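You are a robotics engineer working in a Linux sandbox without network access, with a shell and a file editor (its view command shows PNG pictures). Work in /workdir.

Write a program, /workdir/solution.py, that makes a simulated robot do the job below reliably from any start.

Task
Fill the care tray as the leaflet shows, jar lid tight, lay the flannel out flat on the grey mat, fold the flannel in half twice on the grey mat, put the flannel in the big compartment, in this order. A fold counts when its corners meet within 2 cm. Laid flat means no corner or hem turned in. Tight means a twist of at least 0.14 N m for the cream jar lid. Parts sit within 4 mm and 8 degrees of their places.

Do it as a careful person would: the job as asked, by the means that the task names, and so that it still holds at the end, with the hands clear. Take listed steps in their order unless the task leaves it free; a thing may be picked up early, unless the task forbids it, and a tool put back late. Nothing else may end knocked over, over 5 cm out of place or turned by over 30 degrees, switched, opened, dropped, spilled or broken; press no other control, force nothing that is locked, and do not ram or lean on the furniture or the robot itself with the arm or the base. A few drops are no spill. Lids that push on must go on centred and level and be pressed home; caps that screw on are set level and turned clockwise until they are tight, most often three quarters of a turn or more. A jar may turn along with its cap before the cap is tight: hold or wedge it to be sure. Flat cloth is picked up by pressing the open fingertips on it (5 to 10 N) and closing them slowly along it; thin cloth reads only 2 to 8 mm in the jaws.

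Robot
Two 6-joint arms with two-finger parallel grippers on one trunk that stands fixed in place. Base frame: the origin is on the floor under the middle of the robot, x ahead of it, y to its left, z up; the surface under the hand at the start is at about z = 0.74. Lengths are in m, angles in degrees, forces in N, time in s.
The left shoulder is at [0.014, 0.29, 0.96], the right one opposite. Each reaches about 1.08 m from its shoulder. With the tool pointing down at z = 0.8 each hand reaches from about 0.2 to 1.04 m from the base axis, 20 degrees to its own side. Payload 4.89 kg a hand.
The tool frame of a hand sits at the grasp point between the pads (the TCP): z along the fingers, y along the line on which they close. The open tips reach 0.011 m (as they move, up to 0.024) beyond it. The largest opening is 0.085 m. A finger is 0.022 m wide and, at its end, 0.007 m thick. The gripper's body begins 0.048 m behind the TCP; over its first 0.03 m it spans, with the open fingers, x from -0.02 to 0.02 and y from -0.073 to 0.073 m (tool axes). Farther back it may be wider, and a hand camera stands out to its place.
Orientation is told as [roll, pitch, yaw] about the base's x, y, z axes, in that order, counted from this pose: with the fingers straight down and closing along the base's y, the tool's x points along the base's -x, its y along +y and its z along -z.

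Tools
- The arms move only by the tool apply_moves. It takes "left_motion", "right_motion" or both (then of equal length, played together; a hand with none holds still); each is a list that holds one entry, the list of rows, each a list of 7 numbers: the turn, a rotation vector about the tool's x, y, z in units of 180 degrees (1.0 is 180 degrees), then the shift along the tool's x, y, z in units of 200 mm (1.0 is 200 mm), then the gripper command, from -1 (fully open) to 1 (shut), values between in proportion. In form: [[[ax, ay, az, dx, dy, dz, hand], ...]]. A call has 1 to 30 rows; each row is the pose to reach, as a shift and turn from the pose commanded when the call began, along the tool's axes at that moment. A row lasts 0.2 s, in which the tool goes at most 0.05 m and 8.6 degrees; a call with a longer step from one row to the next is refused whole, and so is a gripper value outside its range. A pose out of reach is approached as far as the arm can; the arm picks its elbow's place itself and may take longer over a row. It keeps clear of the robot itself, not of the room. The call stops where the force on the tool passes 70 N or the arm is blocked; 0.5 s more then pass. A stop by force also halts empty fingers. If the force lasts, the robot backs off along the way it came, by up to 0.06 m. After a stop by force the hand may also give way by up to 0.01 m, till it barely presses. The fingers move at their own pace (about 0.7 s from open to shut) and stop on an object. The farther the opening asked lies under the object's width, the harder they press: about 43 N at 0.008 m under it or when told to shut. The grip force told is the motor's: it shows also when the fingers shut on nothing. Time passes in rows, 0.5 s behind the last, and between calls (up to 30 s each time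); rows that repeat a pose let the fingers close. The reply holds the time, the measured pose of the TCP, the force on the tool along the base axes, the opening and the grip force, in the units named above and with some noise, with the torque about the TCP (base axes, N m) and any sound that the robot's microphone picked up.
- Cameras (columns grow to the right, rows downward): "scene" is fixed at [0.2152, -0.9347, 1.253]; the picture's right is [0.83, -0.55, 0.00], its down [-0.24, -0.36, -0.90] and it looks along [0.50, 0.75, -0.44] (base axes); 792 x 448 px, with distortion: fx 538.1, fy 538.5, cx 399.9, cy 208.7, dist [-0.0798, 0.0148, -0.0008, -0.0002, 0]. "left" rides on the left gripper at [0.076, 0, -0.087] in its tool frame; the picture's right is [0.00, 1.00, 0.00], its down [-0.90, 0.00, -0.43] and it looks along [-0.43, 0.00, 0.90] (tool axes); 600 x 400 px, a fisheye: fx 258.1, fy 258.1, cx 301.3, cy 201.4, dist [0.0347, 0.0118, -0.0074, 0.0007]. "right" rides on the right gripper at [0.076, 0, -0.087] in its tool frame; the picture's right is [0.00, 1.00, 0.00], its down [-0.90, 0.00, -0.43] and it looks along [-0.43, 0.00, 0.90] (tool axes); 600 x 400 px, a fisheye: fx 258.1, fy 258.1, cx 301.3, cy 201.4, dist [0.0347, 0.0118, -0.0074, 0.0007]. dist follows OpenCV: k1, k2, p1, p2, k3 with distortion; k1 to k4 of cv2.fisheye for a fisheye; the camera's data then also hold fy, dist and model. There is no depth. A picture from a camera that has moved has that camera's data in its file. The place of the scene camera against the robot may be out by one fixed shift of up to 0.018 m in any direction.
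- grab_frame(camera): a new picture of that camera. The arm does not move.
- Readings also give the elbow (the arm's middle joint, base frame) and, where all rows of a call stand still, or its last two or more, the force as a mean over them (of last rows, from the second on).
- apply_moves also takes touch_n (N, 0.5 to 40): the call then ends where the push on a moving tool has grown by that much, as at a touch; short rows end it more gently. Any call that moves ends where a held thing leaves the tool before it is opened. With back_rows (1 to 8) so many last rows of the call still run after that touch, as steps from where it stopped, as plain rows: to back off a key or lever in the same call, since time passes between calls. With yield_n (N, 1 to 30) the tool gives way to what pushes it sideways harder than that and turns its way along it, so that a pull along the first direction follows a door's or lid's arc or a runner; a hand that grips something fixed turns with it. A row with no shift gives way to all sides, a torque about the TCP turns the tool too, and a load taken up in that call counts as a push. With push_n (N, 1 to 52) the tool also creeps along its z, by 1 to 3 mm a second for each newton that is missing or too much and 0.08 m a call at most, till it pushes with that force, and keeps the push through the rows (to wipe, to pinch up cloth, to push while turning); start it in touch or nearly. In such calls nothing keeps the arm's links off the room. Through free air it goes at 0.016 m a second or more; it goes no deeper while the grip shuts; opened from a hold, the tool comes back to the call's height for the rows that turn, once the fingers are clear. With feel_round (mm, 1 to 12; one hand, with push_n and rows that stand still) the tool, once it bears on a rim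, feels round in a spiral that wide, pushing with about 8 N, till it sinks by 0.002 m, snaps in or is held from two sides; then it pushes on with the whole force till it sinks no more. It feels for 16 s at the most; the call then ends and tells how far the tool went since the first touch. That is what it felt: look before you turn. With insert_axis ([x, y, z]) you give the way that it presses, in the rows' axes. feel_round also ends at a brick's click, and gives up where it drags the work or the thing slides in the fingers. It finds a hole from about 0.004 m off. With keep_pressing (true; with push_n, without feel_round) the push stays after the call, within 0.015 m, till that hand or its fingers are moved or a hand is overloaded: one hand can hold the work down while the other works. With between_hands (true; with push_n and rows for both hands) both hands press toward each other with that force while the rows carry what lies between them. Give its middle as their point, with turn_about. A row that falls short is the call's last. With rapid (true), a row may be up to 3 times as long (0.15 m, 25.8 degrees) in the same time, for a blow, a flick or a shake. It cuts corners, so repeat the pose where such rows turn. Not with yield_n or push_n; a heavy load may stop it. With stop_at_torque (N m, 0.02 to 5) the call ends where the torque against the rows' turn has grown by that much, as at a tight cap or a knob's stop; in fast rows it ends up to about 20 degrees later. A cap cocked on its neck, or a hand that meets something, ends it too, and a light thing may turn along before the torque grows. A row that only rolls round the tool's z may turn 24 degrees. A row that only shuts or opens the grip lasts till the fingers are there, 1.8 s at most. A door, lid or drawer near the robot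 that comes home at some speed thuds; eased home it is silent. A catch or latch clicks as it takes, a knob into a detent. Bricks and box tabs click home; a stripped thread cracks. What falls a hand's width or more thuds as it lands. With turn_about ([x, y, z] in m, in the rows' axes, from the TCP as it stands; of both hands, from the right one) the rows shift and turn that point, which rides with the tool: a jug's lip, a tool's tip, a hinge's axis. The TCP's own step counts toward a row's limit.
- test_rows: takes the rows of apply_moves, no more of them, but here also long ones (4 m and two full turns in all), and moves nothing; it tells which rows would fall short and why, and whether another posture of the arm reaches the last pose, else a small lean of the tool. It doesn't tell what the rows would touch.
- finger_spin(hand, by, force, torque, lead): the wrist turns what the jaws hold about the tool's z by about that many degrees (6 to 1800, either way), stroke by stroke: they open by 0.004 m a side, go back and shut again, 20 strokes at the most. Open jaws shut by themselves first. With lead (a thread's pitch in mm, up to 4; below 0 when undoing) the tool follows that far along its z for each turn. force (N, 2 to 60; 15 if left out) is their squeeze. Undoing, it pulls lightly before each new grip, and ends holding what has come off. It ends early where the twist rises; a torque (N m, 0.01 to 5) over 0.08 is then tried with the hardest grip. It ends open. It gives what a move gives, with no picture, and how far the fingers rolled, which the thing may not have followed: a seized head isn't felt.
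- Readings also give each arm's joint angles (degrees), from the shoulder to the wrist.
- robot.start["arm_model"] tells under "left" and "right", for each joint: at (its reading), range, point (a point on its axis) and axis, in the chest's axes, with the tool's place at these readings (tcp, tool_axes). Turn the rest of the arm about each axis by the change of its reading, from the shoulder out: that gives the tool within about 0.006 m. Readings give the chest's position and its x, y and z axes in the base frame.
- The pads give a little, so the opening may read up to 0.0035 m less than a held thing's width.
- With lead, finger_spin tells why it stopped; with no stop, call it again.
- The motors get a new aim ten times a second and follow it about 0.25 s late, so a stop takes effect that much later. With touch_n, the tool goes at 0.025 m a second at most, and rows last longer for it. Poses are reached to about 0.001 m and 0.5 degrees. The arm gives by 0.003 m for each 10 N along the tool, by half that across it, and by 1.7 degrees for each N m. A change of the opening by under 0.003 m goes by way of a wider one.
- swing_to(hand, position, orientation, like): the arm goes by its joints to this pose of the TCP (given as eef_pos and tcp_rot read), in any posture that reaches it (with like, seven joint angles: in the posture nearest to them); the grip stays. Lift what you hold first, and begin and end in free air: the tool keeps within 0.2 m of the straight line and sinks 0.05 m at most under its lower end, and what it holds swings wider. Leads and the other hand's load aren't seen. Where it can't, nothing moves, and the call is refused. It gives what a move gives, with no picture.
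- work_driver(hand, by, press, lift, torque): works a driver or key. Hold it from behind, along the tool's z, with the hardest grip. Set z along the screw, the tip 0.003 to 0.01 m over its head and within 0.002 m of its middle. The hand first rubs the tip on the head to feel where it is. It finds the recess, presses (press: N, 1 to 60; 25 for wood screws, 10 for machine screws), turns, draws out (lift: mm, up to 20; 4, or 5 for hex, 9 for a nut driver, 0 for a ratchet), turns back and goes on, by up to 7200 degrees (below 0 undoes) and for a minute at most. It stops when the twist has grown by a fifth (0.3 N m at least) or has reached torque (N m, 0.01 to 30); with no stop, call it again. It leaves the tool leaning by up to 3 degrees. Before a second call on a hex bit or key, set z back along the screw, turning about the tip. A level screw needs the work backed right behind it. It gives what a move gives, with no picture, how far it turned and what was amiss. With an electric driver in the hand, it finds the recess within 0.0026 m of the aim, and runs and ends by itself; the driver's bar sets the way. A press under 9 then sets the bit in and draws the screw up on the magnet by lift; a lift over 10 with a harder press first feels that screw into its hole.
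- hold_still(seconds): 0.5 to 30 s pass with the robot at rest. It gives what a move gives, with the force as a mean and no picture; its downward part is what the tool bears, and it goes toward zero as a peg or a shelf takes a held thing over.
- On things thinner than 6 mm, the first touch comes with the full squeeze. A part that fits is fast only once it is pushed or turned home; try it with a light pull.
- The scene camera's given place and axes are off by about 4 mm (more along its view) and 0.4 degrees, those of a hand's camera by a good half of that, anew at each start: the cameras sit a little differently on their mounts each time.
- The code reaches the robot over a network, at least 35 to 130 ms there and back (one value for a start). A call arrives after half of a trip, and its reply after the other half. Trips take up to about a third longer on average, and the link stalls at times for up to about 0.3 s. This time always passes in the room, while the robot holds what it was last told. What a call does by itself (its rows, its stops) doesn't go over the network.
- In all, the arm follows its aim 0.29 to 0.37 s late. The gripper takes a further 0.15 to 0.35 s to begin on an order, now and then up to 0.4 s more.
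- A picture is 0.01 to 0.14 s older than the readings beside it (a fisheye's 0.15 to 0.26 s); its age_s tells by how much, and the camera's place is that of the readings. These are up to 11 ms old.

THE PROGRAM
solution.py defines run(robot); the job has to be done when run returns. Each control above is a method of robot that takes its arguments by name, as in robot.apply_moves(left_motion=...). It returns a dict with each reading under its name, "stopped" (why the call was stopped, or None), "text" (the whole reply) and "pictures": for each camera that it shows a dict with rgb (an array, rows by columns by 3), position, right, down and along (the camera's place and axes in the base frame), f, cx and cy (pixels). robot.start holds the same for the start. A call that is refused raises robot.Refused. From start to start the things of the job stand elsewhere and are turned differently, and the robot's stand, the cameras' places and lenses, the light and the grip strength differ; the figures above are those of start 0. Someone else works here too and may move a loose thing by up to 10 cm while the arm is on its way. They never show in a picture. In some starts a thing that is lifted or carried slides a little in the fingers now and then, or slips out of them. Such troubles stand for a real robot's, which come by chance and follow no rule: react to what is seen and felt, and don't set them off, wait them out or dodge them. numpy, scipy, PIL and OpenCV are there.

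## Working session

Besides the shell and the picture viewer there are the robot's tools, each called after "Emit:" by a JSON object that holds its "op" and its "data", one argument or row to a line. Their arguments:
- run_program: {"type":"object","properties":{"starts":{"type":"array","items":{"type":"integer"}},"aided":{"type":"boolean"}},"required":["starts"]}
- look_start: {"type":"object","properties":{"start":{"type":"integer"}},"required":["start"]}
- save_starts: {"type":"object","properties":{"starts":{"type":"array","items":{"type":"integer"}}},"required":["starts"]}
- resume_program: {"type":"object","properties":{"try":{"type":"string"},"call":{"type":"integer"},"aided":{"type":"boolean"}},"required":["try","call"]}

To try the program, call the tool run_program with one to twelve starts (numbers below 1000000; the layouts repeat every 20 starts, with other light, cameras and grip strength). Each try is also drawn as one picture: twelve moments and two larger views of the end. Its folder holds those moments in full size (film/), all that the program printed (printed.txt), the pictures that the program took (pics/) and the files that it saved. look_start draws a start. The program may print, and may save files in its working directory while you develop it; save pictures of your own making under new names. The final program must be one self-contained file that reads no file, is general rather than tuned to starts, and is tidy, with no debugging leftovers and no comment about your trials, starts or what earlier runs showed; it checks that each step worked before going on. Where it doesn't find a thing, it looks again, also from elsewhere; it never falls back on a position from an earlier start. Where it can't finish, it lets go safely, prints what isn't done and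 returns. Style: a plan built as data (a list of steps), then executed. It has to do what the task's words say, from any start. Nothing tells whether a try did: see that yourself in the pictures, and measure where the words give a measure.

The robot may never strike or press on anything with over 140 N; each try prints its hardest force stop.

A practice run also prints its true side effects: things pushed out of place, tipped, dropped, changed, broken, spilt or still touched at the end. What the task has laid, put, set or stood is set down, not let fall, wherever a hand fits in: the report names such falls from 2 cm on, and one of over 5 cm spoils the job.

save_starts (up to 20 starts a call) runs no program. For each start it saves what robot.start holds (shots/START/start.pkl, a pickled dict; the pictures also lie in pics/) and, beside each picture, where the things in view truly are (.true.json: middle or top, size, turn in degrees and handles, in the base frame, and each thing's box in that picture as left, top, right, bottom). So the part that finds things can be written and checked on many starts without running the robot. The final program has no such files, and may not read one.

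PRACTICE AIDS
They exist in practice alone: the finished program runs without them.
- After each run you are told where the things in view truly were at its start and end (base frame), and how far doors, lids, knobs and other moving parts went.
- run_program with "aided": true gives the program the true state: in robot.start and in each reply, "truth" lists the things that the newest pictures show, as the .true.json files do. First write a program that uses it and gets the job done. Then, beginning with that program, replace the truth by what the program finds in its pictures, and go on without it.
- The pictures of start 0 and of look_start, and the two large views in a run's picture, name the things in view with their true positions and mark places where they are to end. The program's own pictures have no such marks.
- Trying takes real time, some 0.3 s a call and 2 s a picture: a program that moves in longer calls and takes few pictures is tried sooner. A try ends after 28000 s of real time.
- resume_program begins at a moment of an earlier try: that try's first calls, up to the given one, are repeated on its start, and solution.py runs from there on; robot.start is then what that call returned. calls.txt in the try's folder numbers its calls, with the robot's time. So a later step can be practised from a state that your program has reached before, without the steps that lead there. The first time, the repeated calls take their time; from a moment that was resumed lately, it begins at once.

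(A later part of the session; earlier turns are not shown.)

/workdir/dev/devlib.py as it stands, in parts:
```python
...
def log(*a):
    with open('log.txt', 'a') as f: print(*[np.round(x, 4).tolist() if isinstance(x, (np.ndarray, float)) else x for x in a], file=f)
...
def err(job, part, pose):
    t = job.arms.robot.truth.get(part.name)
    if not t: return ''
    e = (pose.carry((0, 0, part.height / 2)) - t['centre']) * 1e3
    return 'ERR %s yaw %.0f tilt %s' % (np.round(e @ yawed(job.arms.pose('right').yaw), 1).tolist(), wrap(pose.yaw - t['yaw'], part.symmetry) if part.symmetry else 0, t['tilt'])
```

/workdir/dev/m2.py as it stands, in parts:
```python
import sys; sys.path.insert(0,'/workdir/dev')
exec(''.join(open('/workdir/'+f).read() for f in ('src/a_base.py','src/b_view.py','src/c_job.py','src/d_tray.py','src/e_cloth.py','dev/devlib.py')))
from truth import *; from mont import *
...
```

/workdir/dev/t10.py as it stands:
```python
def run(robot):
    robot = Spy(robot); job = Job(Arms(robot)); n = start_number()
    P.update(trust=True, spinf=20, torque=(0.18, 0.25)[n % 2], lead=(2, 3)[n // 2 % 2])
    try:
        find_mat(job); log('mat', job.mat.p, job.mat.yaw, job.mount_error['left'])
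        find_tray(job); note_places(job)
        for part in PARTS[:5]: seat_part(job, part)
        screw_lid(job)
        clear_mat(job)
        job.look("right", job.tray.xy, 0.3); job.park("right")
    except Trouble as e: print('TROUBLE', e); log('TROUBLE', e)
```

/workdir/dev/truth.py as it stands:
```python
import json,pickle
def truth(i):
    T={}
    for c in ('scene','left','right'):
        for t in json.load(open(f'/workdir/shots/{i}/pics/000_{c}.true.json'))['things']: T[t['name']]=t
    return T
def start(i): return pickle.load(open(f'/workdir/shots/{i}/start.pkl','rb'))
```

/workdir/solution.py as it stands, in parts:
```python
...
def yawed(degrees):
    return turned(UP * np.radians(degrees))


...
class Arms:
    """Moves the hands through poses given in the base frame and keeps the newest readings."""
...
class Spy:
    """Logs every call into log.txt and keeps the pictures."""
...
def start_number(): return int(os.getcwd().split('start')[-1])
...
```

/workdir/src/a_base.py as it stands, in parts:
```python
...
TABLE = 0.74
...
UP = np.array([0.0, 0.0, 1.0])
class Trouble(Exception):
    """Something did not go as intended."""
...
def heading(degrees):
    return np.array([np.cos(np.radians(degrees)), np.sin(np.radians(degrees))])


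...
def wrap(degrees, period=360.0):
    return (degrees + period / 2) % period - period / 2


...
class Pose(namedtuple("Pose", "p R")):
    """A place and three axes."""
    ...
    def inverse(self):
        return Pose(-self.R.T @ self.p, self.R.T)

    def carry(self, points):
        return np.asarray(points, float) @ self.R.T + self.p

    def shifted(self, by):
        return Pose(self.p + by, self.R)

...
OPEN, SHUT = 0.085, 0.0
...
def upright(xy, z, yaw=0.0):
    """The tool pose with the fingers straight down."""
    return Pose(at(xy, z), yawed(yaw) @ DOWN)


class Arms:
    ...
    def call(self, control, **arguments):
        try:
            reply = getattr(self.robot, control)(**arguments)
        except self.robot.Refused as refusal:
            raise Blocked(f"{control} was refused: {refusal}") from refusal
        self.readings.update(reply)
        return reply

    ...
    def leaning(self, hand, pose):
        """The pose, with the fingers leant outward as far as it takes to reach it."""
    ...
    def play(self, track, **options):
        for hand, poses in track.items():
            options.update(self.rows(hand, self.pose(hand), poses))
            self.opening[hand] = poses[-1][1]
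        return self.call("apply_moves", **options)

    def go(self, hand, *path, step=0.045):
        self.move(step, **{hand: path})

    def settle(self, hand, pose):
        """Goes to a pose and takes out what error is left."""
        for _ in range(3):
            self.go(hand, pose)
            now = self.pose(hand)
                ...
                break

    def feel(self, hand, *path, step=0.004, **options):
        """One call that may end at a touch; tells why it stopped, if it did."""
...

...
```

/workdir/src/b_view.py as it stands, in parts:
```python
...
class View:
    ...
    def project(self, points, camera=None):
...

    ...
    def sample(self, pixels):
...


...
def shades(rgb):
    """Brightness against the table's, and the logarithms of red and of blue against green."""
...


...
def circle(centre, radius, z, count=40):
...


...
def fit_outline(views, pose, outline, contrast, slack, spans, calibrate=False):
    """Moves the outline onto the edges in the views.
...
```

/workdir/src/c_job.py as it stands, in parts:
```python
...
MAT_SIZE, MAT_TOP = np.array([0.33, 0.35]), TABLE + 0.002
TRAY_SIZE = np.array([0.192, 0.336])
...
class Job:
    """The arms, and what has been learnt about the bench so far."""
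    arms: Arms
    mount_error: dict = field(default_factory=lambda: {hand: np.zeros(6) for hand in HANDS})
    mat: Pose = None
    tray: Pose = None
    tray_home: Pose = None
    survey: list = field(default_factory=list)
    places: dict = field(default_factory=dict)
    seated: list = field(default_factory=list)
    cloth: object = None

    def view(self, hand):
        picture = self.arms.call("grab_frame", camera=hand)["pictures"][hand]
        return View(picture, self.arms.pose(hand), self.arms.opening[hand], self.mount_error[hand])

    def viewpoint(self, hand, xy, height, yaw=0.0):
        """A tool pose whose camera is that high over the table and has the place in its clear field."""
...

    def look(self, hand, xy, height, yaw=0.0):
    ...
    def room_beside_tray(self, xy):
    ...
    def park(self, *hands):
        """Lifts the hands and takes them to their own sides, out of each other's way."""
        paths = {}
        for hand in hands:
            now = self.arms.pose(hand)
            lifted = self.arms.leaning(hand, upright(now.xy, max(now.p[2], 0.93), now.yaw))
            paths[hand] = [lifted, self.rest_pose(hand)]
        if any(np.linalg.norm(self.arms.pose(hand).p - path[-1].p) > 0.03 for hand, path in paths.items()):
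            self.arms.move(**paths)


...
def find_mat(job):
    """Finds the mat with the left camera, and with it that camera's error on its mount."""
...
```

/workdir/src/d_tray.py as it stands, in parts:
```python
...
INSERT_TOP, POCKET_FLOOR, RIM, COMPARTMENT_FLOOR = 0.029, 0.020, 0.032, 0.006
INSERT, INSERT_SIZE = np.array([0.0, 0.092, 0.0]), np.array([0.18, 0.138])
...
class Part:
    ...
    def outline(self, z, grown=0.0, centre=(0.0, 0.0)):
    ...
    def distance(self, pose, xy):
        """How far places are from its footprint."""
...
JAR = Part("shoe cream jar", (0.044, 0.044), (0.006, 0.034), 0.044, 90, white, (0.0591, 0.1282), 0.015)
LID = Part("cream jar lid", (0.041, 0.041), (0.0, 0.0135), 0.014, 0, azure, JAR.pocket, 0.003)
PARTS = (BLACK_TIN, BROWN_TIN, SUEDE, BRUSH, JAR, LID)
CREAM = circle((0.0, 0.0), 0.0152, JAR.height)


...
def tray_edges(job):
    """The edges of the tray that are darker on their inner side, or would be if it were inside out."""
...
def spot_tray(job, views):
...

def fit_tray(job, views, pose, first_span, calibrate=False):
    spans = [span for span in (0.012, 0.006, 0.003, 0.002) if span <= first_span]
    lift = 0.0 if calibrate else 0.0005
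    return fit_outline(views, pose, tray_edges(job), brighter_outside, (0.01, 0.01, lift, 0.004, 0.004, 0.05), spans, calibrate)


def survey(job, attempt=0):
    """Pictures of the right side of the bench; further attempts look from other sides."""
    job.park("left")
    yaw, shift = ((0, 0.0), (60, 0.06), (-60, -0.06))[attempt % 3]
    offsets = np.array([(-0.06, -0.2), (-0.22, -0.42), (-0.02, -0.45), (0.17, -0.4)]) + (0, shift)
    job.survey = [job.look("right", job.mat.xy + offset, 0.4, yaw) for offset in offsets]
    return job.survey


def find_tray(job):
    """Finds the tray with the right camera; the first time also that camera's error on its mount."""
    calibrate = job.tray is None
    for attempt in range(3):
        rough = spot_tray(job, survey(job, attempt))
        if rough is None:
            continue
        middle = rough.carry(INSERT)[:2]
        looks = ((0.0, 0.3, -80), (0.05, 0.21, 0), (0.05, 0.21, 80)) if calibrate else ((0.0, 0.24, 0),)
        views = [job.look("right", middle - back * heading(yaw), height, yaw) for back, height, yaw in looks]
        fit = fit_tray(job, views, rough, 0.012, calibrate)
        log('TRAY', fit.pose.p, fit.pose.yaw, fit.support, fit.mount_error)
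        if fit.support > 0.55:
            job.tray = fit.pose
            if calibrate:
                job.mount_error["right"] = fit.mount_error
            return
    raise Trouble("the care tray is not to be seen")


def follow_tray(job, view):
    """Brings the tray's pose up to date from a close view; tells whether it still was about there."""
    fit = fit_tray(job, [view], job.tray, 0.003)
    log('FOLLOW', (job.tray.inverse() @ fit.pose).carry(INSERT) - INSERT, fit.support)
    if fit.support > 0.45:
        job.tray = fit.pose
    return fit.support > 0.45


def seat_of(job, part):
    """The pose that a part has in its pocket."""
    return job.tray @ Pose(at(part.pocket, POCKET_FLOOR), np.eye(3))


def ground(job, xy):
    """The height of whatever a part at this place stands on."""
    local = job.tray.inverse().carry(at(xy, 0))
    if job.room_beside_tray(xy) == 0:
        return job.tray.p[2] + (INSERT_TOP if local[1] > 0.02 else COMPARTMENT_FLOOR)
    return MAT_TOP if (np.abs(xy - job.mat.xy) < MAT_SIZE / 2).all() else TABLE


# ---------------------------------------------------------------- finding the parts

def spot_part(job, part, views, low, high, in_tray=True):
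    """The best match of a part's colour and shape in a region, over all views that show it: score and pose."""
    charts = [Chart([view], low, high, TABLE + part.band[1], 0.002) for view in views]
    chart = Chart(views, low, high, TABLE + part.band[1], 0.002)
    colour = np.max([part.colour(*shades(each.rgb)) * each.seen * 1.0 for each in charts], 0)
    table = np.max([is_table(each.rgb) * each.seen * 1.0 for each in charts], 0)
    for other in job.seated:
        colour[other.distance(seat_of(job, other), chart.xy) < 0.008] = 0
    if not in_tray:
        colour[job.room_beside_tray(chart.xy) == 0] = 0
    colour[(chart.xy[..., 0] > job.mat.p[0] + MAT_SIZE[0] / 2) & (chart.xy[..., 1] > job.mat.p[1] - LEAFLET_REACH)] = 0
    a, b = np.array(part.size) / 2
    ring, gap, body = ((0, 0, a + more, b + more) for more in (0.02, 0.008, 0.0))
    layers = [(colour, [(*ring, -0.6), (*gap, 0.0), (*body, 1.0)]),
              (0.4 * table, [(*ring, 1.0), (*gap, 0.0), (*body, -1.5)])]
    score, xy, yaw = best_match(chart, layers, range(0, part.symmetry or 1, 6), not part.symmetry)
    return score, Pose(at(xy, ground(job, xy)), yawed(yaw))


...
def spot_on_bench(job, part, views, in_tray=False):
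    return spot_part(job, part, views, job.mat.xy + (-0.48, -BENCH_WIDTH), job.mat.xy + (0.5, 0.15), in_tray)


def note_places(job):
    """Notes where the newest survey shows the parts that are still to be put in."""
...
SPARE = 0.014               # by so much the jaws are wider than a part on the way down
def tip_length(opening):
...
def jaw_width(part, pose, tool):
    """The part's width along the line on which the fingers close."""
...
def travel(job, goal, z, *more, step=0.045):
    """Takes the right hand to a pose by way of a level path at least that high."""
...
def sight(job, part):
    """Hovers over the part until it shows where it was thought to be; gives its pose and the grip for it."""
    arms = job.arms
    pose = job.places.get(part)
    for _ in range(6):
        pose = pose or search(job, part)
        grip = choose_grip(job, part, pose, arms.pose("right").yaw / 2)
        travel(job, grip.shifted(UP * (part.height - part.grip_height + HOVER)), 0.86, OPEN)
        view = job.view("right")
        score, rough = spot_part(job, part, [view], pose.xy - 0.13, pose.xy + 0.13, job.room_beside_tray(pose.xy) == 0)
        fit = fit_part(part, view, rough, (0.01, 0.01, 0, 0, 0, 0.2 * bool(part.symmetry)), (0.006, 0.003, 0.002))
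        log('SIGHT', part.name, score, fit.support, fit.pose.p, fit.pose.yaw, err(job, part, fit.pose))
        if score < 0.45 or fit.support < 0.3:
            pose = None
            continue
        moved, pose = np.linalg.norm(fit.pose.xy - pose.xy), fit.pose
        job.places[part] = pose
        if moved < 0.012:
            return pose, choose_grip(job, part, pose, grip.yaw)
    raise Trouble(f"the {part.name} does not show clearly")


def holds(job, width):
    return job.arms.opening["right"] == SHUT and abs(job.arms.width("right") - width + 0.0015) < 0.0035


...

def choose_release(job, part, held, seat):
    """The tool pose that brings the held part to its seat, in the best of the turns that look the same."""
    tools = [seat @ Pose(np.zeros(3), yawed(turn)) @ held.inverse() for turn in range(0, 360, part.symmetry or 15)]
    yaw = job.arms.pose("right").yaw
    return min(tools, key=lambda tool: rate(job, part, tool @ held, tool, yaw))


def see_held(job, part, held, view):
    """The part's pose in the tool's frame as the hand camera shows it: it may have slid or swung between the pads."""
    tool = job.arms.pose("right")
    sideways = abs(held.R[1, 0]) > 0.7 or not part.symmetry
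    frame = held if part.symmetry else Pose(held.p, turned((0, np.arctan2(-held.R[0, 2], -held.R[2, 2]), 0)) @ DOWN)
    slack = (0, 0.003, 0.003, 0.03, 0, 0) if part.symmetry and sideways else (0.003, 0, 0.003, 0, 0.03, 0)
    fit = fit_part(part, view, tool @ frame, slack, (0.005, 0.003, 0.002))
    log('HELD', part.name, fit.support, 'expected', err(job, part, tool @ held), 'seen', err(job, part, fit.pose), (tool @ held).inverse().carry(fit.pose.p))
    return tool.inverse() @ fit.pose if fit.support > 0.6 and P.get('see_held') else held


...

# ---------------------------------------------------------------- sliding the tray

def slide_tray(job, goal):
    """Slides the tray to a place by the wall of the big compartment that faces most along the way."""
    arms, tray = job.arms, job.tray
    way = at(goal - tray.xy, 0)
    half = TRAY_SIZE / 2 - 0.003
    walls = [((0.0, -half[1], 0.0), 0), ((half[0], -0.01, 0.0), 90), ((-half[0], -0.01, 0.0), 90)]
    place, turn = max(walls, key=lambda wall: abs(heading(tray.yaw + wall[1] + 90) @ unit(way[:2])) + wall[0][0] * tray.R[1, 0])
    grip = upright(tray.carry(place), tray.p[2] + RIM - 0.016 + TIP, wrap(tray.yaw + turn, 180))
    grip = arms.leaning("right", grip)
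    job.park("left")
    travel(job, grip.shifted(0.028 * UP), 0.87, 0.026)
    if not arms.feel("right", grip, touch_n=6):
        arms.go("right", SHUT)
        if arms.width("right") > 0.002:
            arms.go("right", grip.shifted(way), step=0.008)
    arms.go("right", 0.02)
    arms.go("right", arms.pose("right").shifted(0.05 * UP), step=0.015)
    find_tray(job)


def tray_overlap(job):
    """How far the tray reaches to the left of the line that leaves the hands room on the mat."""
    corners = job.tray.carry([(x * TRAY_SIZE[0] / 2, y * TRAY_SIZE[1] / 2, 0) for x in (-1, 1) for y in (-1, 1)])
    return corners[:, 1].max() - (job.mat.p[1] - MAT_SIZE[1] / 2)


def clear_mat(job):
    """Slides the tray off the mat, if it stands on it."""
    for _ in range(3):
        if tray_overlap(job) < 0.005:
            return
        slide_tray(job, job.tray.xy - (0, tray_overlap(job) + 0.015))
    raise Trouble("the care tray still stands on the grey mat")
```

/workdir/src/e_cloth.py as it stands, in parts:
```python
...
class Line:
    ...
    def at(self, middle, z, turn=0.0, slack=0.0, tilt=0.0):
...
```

```bash
cd /workdir && python3 - <<'EOF'
s = open('src/d_tray.py').read()
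def rep(a, b, n=1):
    global s
    assert s.count(a) == n, (a, s.count(a))
    s = s.replace(a, b)
def cut(start, end, new):
    global s
    i = s.index(start); j = s.index(end, i)
    s = s[:i] + new + s[j:]

rep('CREAM = circle((0.0, 0.0), 0.0152, JAR.height)\n', 'LID_BITE = 0.010            # so far the tight lid reaches down over the neck\n')
cut('def fit_tray(', 'def survey(', '''def tray_overlap(job, tray):
    """How far the tray reaches over the right edge of the mat."""
    corners = tray.carry([(x * TRAY_SIZE[0] / 2, y * TRAY_SIZE[1] / 2, 0) for x in (-1, 1) for y in (-1, 1)])
    return corners[:, 1].max() - (job.mat.p[1] - MAT_SIZE[1] / 2)


def fit_tray(job, views, pose, spans, calibrate=False):
    pose = Pose(at(pose.xy, np.interp(tray_overlap(job, pose), (0, 0.1), (TABLE, MAT_TOP))), pose.R)
    return fit_outline(views, pose, tray_edges(job), brighter_outside, (0.01, 0.01, 0, 0, 0, 0.05), spans, calibrate)


''')
rep('fit = fit_tray(job, views, rough, 0.012, calibrate)', 'fit = fit_tray(job, views, rough, (0.012, 0.006, 0.003, 0.002), calibrate)')
cut('def follow_tray(', 'def seat_of(', '''def follow_tray(job, view):
    """Brings the tray's pose up to date from a close view; tells whether it still was about there."""
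    fit = fit_tray(job, [view], job.tray, (0.003, 0.002))
    change = job.tray.inverse() @ fit.pose
    log('FOLLOW', change.carry(INSERT) - INSERT, change.yaw, fit.support)
    if fit.support > 0.45 and (np.linalg.norm(change.carry(INSERT) - INSERT) > 0.0015 or abs(change.yaw) > 1):
        job.tray = fit.pose
    return fit.support > 0.45


''')
cut('def ground(', '# ---------------------------------------------------------------- finding the parts', '''def ground(job, xy):
    """The height of whatever a part at this place stands on."""
    if job.room_beside_tray(xy) == 0:
        on_insert = job.tray.inverse().carry(at(xy, 0))[1] > 0.02
        return job.tray.p[2] + ((INSERT_TOP + POCKET_FLOOR) / 2 if on_insert else COMPARTMENT_FLOOR)
    return MAT_TOP if (np.abs(xy - job.mat.xy) < MAT_SIZE / 2).all() else TABLE


''')
rep("pose.xy + 0.13, job.room_beside_tray(pose.xy) == 0)", "pose.xy + 0.13, job.room_beside_tray(pose.xy) < 0.01)")
cut('def holds(', 'def choose_release(', '''def check_hold(job, part, held):
    width = jaw_width(part, held, Pose(np.zeros(3), np.eye(3)))
    if abs(job.arms.width("right") - width + 0.0015) > 0.0035:
        raise Trouble(f"the {part.name} is not in the fingers")


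def take(job, part, pose, grip):
    """Picks the part up; gives its pose in the tool's frame."""
    arms = job.arms
    above = grip.shifted(UP * (part.height - part.grip_height + 0.012))
    arms.go("right", jaw_width(part, pose, grip) + SPARE, above, above, step=0.02)
    if arms.feel("right", grip, touch_n=6) and arms.pose("right").p[2] > grip.p[2] + 0.004:
        raise Trouble(f"the fingers met something on their way down to the {part.name}")
    arms.go("right", SHUT)
    held = Pose((arms.pose("right").inverse() @ pose).p * (1, 0, 1), grip.R.T @ pose.R)
    check_hold(job, part, held)
    return held


''')
cut('def see_held(', '# ---------------------------------------------------------------- sliding the tray', '''def shows_in_hand(job, part, held, view):
    """Whether the part's colour shows where it should be between the fingers."""
    points = (job.arms.pose("right") @ held).carry(part.outline(part.height, -0.012).points)
    share = np.mean(part.colour(*shades(view.sample(view.project(points)[None]))) > 0)
    log('HELD', part.name, share, err(job, part, job.arms.pose("right") @ held))
    return share > 0.6


def carry_over(job, part, held, height):
    """Brings the held part over its pocket; gives the tool pose that has it that high above the pocket's floor."""
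    tallest = max([job.tray.p[2] + POCKET_FLOOR + other.height for other in job.seated] + [TABLE + JAR.height])
    for _ in range(3):
        seat = seat_of(job, part).shifted(height * UP)
        hover = choose_release(job, part, held, seat).shifted(UP * max(0.016, tallest + 0.008 - seat.p[2]))
        travel(job, hover, hover.p[2] + 0.004, step=0.03)
        check_hold(job, part, held)
        view = job.view("right")
        if not shows_in_hand(job, part, held, view) and part is LID:
            raise Trouble(f"the {part.name} has slid in the fingers")
        if follow_tray(job, view):
            return choose_release(job, part, held, seat_of(job, part).shifted(height * UP))
        find_tray(job, holding=True)
    raise Trouble("the care tray does not stay in place")


def release(job):
    arms = job.arms
    arms.go("right", min(arms.width("right") + 0.009, OPEN))
    arms.go("right", arms.pose("right").shifted(0.035 * UP), step=0.015)


def put_in(job, part, held):
    """Lowers the held part into its pocket, feeling for it if it lands on the rim."""
    arms = job.arms
    seated = carry_over(job, part, held, 0.0)
    arms.settle("right", seated.shifted(UP * (INSERT_TOP - POCKET_FLOOR + 0.005)))
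    check_hold(job, part, held)
    arms.feel("right", seated.shifted(-0.002 * UP), step=0.002, touch_n=4)
    check_hold(job, part, held)
    log('PUT', part.name, arms.pose("right").p[2] - seated.p[2])
    if arms.pose("right").p[2] > seated.p[2] + 0.005:
        down = -arms.pose("right").R[2]
        arms.play({"right": [(arms.pose("right"), SHUT)] * 3}, push_n=8, feel_round=5, insert_axis=[*map(float, down)])
    release(job)


def feel_top(job, part, height):
    """By how much whatever is in the part's pocket stands higher than that, as the fingertips feel it."""
    arms, seat = job.arms, seat_of(job, part)
    yaw = arms.pose("right").yaw
    yaw += wrap(seat.yaw - yaw, 90) * bool(part.symmetry)
    opening = jaw_width(part, seat, upright(seat.xy, 0, yaw)) - 0.014
    axes = arms.leaning("right", upright(seat.xy, seat.p[2] + height + 0.06, yaw)).R
    lowest = 0.011 * abs(axes[2, 0]) + opening / 2 * abs(axes[2, 1])
    touch = Pose(seat.p + UP * (height + lowest) - tip_length(opening) * axes[:, 2], axes)
    travel(job, touch.shifted(0.022 * UP), 0, opening, touch.shifted(0.012 * UP), step=0.02)
    touched = arms.feel("right", touch.shifted(-0.005 * UP), step=0.0015, touch_n=3)
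    excess = arms.pose("right").p[2] - touch.p[2] if touched else -np.inf
    arms.go("right", touch.shifted(0.035 * UP), step=0.015)
    log('TOP', part.name, excess, err(job, part, seat))
    return excess


def set_aside(job, part):
    """After a mishap: sets the part down where it came from if it is still held, and lifts the hand."""
    arms = job.arms
    now, source = arms.pose("right"), job.places.get(part)
    job.places[part] = None
    if arms.opening["right"] == SHUT and source is not None and np.linalg.norm(now.xy - source.xy) > 0.03:
        if arms.width("right") > 0.01:
            above = Pose(at(source.xy, min(now.p[2], source.p[2] + 0.055)), now.R)
            travel(job, arms.leaning("right", above), now.p[2])
            arms.feel("right", arms.pose("right").shifted(-0.06 * UP), touch_n=4)
        job.places[part] = Pose(at(arms.pose("right").xy, ground(job, arms.pose("right").xy)), source.R)
    release(job)


def seat_part(job, part):
    """Puts a part in its pocket, and feels that it has gone down to the floor."""
    for _ in range(8):
        try:
            pose, grip = sight(job, part)
            if np.linalg.norm(pose.xy - seat_of(job, part).xy) > 0.004 or feel_top(job, part, part.height) > 0.0025:
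                put_in(job, part, take(job, part, pose, grip))
            job.places[part] = seat_of(job, part)
            if -0.004 < feel_top(job, part, part.height) <= 0.0025:
                job.places[part] = None
                job.seated.append(part)
                return
        except Trouble as trouble:
            log('TROUBLE', trouble)
            set_aside(job, part)
    raise Trouble(f"the {part.name} does not sit in its pocket")


def spin_lid(job, degrees, **options):
    reply = job.arms.call("finger_spin", hand="right", by=degrees, force=20, lead=2.5 * np.sign(degrees), **options)
    job.arms.opening["right"] = min(job.arms.width("right"), OPEN)
    return reply["stopped"]


def put_on_lid(job):
    """Sets the lid on the neck and screws it on; tells whether it came to a stop."""
    arms = job.arms
    held = take(job, LID, *sight(job, LID))
    on_neck = carry_over(job, LID, held, JAR.height - 0.004)
    arms.settle("right", on_neck.shifted(0.009 * UP))
    check_hold(job, LID, held)
    if not arms.feel("right", on_neck.shifted(-0.008 * UP), step=0.0015, touch_n=3):
        raise Trouble("the lid did not meet the jar")
    check_hold(job, LID, held)
    log('LID', arms.pose("right").p[2] - on_neck.p[2])
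    level = upright(seat_of(job, LID).xy, (on_neck @ held).p[2] + LID.grip_height + tip_length(LID.size[0]), on_neck.yaw)
    arms.go("right", LID.size[0] + 0.01, arms.leaning("right", level), step=0.005)
    for _ in range(3):
        stop = spin_lid(job, 720, torque=0.22)
        if stop:
            return "torque" in stop
    return False


def screw_lid(job):
    """Screws the lid tight; one that stops before it is down is undone and set on anew."""
    arms = job.arms
    for _ in range(8):
        try:
            stopped = put_on_lid(job)
            grip = arms.pose("right")
            release(job)
            find_tray(job, near=True)
            excess = feel_top(job, LID, JAR.height + LID.height - LID_BITE)
            if stopped and abs(excess) <= 0.0025:
                job.seated.append(LID)
                return
            if excess > -0.004:
                travel(job, grip.shifted(0.03 * UP), 0, LID.size[0] + SPARE, grip, step=0.01)
                spin_lid(job, -720)
                arms.go("right", SHUT, arms.pose("right").shifted(0.02 * UP), step=0.005)
            raise Trouble("the lid did not go on")
        except Trouble as trouble:
            log('TROUBLE', trouble)
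            set_aside(job, LID)
    raise Trouble("the jar's lid is not tight")


''')
cut('def tray_overlap(job):', 'def clear_mat(', '')
s = s.replace('tray_overlap(job)', 'tray_overlap(job, job.tray)')
cut('def find_tray(', 'def follow_tray(', '''def find_tray(job):
    """Finds the tray with the right camera; the first time also that camera's error on its mount."""
    calibrate = job.tray is None
    for attempt in range(3):
        rough = spot_tray(job, survey(job, attempt))
        if rough is None:
            continue
        middle = rough.carry(INSERT)[:2]
        looks = ((0.0, 0.3, -80), (0.05, 0.21, 0), (0.05, 0.21, 80)) if calibrate else ((0.0, 0.24, 0),)
        views = [job.look("right", middle - back * heading(yaw), height, yaw) for back, height, yaw in looks]
        fit = fit_tray(job, views, rough, (0.012, 0.006, 0.003, 0.002), calibrate)
        log('TRAY', fit.pose.p, fit.pose.yaw, fit.support, fit.mount_error)
        if fit.support > 0.55:
            job.tray = fit.pose
            if calibrate:
                job.mount_error["right"] = fit.mount_error
            return
    raise Trouble("the care tray is not to be seen")


def find_tray_again(job):
    """Looks at the tray where it last was, and over the whole bench if it is not there."""
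    view = job.look("right", job.tray.carry(INSERT / 2)[:2], 0.3)
    rough = spot_tray(job, [view])
    fit = rough and fit_tray(job, [view], rough, (0.012, 0.006, 0.003, 0.002))
    log('AGAIN', *([fit.pose.p, fit.pose.yaw, fit.support] if fit else []))
    if fit and fit.support > 0.55:
        job.tray = fit.pose
    else:
        find_tray(job)


''')
rep('find_tray(job, holding=True)', 'find_tray_again(job)')
rep('find_tray(job, near=True)', 'find_tray_again(job)')
rep('''    arms.go("right", arms.pose("right").shifted(0.05 * UP), step=0.015)
    find_tray(job)''', '''    arms.go("right", arms.pose("right").shifted(0.05 * UP), step=0.015)
    job.tray = tray.shifted(at(arms.pose("right").xy - grip.xy, 0))
    find_tray_again(job)''')
open('src/d_tray.py', 'w').write(s)
EOF
grep -n "def look" -A4 src/c_job.py
```

```text
30:    def look(self, hand, xy, height, yaw=0.0):
31-        self.arms.go(hand, self.viewpoint(hand, xy, height, yaw), OPEN)
32-        return self.view(hand)
33-
34-    def room_beside_tray(self, xy):
```

```bash
cd /workdir && python3 - <<'EOF'
s = open('src/d_tray.py').read()
def rep(a, b, n=1):
    global s
    assert s.count(a) == n, (a, s.count(a))
    s = s.replace(a, b)
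def cut(start, end, new):
    global s
    i = s.index(start); j = s.index(end, i)
    s = s[:i] + new + s[j:]
cut('def carry_over(', 'def release(', '''def carry_over(job, part, held, height):
    """Brings the held part over its pocket; gives the tool pose that has it that high above the pocket's floor."""
    tallest = max([job.tray.p[2] + POCKET_FLOOR + other.height for other in job.seated] + [TABLE + JAR.height])
    seat = seat_of(job, part).shifted(height * UP)
    hover = choose_release(job, part, held, seat).shifted(UP * max(0.016, tallest + 0.008 - seat.p[2]))
    travel(job, hover, hover.p[2] + 0.004, step=0.03)
    check_hold(job, part, held)
    view = job.view("right")
    if not shows_in_hand(job, part, held, view) and part is LID:
        raise Trouble(f"the {part.name} has slid in the fingers")
    follow_tray(job, view)
    return choose_release(job, part, held, seat_of(job, part).shifted(height * UP))


''')
cut('def follow_tray(', 'def seat_of(', '''def follow_tray(job, view):
    """Brings the tray's pose up to date from a close view."""
    fit = fit_tray(job, [view], job.tray, (0.003, 0.002))
    change = job.tray.inverse() @ fit.pose
    log('FOLLOW', change.carry(INSERT) - INSERT, change.yaw, fit.support)
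    if fit.support < 0.45:
        raise Trouble("the care tray is no longer where it was")
    if np.linalg.norm(change.carry(INSERT) - INSERT) > 0.0015 or abs(change.yaw) > 1:
        job.tray = fit.pose


''')
rep('''    if job.room_beside_tray(xy) == 0:
        on_insert''', '''    for part in job.seated:
        if part.distance(seat_of(job, part), xy) < 0:
            return job.tray.p[2] + POCKET_FLOOR + part.height
    if job.room_beside_tray(xy) == 0:
        on_insert''')
rep('def spot_part(job, part, views, low, high, in_tray=True):', 'def spot_part(job, part, views, low, high, z, in_tray):')
rep('TABLE + part.band[1], 0.002)', 'z + part.band[1], 0.002)', 2)
rep('''    for other in job.seated:
        colour[''', '''    for other in job.seated if part is not LID else ():
        colour[''')
rep('job.mat.xy + (0.5, 0.15), in_tray)', 'job.mat.xy + (0.5, 0.15), TABLE, in_tray)')
rep('''        score, rough = spot_part(job, part, [view], pose.xy - 0.13, pose.xy + 0.13, job.room_beside_tray(pose.xy) < 0.01)''',
'''        by_tray = job.room_beside_tray(pose.xy) < 0.01
        score, rough = spot_part(job, part, [view], pose.xy - 0.13, pose.xy + 0.13, pose.p[2], by_tray)''')
rep('moved, pose = np.linalg.norm(fit.pose.xy - pose.xy), fit.pose', 'moved, pose = np.linalg.norm(fit.pose.p - pose.p), fit.pose')
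rep('''        job.places[part] = Pose(at(arms.pose("right").xy, ground(job, arms.pose("right").xy)), source.R)
    release(job)
''', '''        job.places[part] = Pose(at(arms.pose("right").xy, ground(job, arms.pose("right").xy)), source.R)
    release(job)
    find_tray_again(job)
''')
open('src/d_tray.py', 'w').write(s)
s = open('src/c_job.py').read()
rep('''        self.arms.go(hand, self.viewpoint(hand, xy, height, yaw), OPEN)
''', '''        now = self.arms.pose(hand)
        lifted = self.arms.leaning(hand, Pose(at(now.xy, max(now.p[2], 0.87)), now.R))
        self.arms.go(hand, lifted, self.viewpoint(hand, xy, height, yaw), OPEN)
''')
rep('    tray_home: Pose = None\n', '')
open('src/c_job.py', 'w').write(s)
open('dev/t10.py', 'w').write('''def run(robot):
    robot = Spy(robot); job = Job(Arms(robot)); n = start_number()
    try:
        find_mat(job); log('mat', job.mat.p, job.mat.yaw, job.mount_error['left'])
        find_tray(job); note_places(job)
        for part in PARTS[:5]: seat_part(job, part)
        screw_lid(job)
        clear_mat(job)
        job.look("right", job.tray.xy, 0.3); job.park("right")
        for part in PARTS: log('END', part.name, err(job, part, seat_of(job, part)))
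    except Trouble as e: print('TROUBLE', e); log('FAILED', e)
''')
EOF
dev/mk t10; python3 - <<'EOF'
import sys; sys.path.insert(0,'/workdir/dev'); sys.path.insert(0,'/workdir')
from truth import truth
from solution import *
for n in range(20):
    t=truth(n)['care tray']; T=Pose(np.array(t['centre']),yawed(t['yaw']))
    p=T.carry(at(JAR.pocket,0)); print(n, np.round(t['centre'][:2],2), t['yaw'], round(np.linalg.norm(p[:2]-(0.06,-0.42)),3), end=' | ')
EOF
```

```text
0 [ 0.86 -0.38] -175.0 0.757 | 1 [ 0.61 -0.2 ] -88.0 0.697 | 2 [ 0.62 -0.1 ] 161.0 0.508 | 3 [ 0.68 -0.3 ] -89.0 0.754 | 4 [ 0.74 -0.18] -90.0 0.832 | 5 [ 0.67 -0.25] -99.0 0.737 | 6 [ 0.65 -0.3 ] -90.0 0.718 | 7 [ 0.73 -0.15] 92.0 0.63 | 8 [ 0.65 -0.16] -90.0 0.745 | 9 [ 0.58 -0.17] -104.0 0.653 | 10 [ 0.68 -0.25] -91.0 0.757 | 11 [ 0.64 -0.09] -167.0 0.589 | 12 [ 0.8 -0.2] -90.0 0.88 | 13 [ 0.6  -0.19] -179.0 0.493 | 14 [ 0.73 -0.16] -90.0 0.822 | 15 [ 0.7  -0.17] -91.0 0.795 | 16 [ 0.76 -0.14] 84.0 0.683 | 17 [0.7  0.01] 175.0 0.647 | 18 [ 0.7  -0.26] -90.0 0.773 | 19 [ 0.65 -0.22] -84.0 0.738 | 
```

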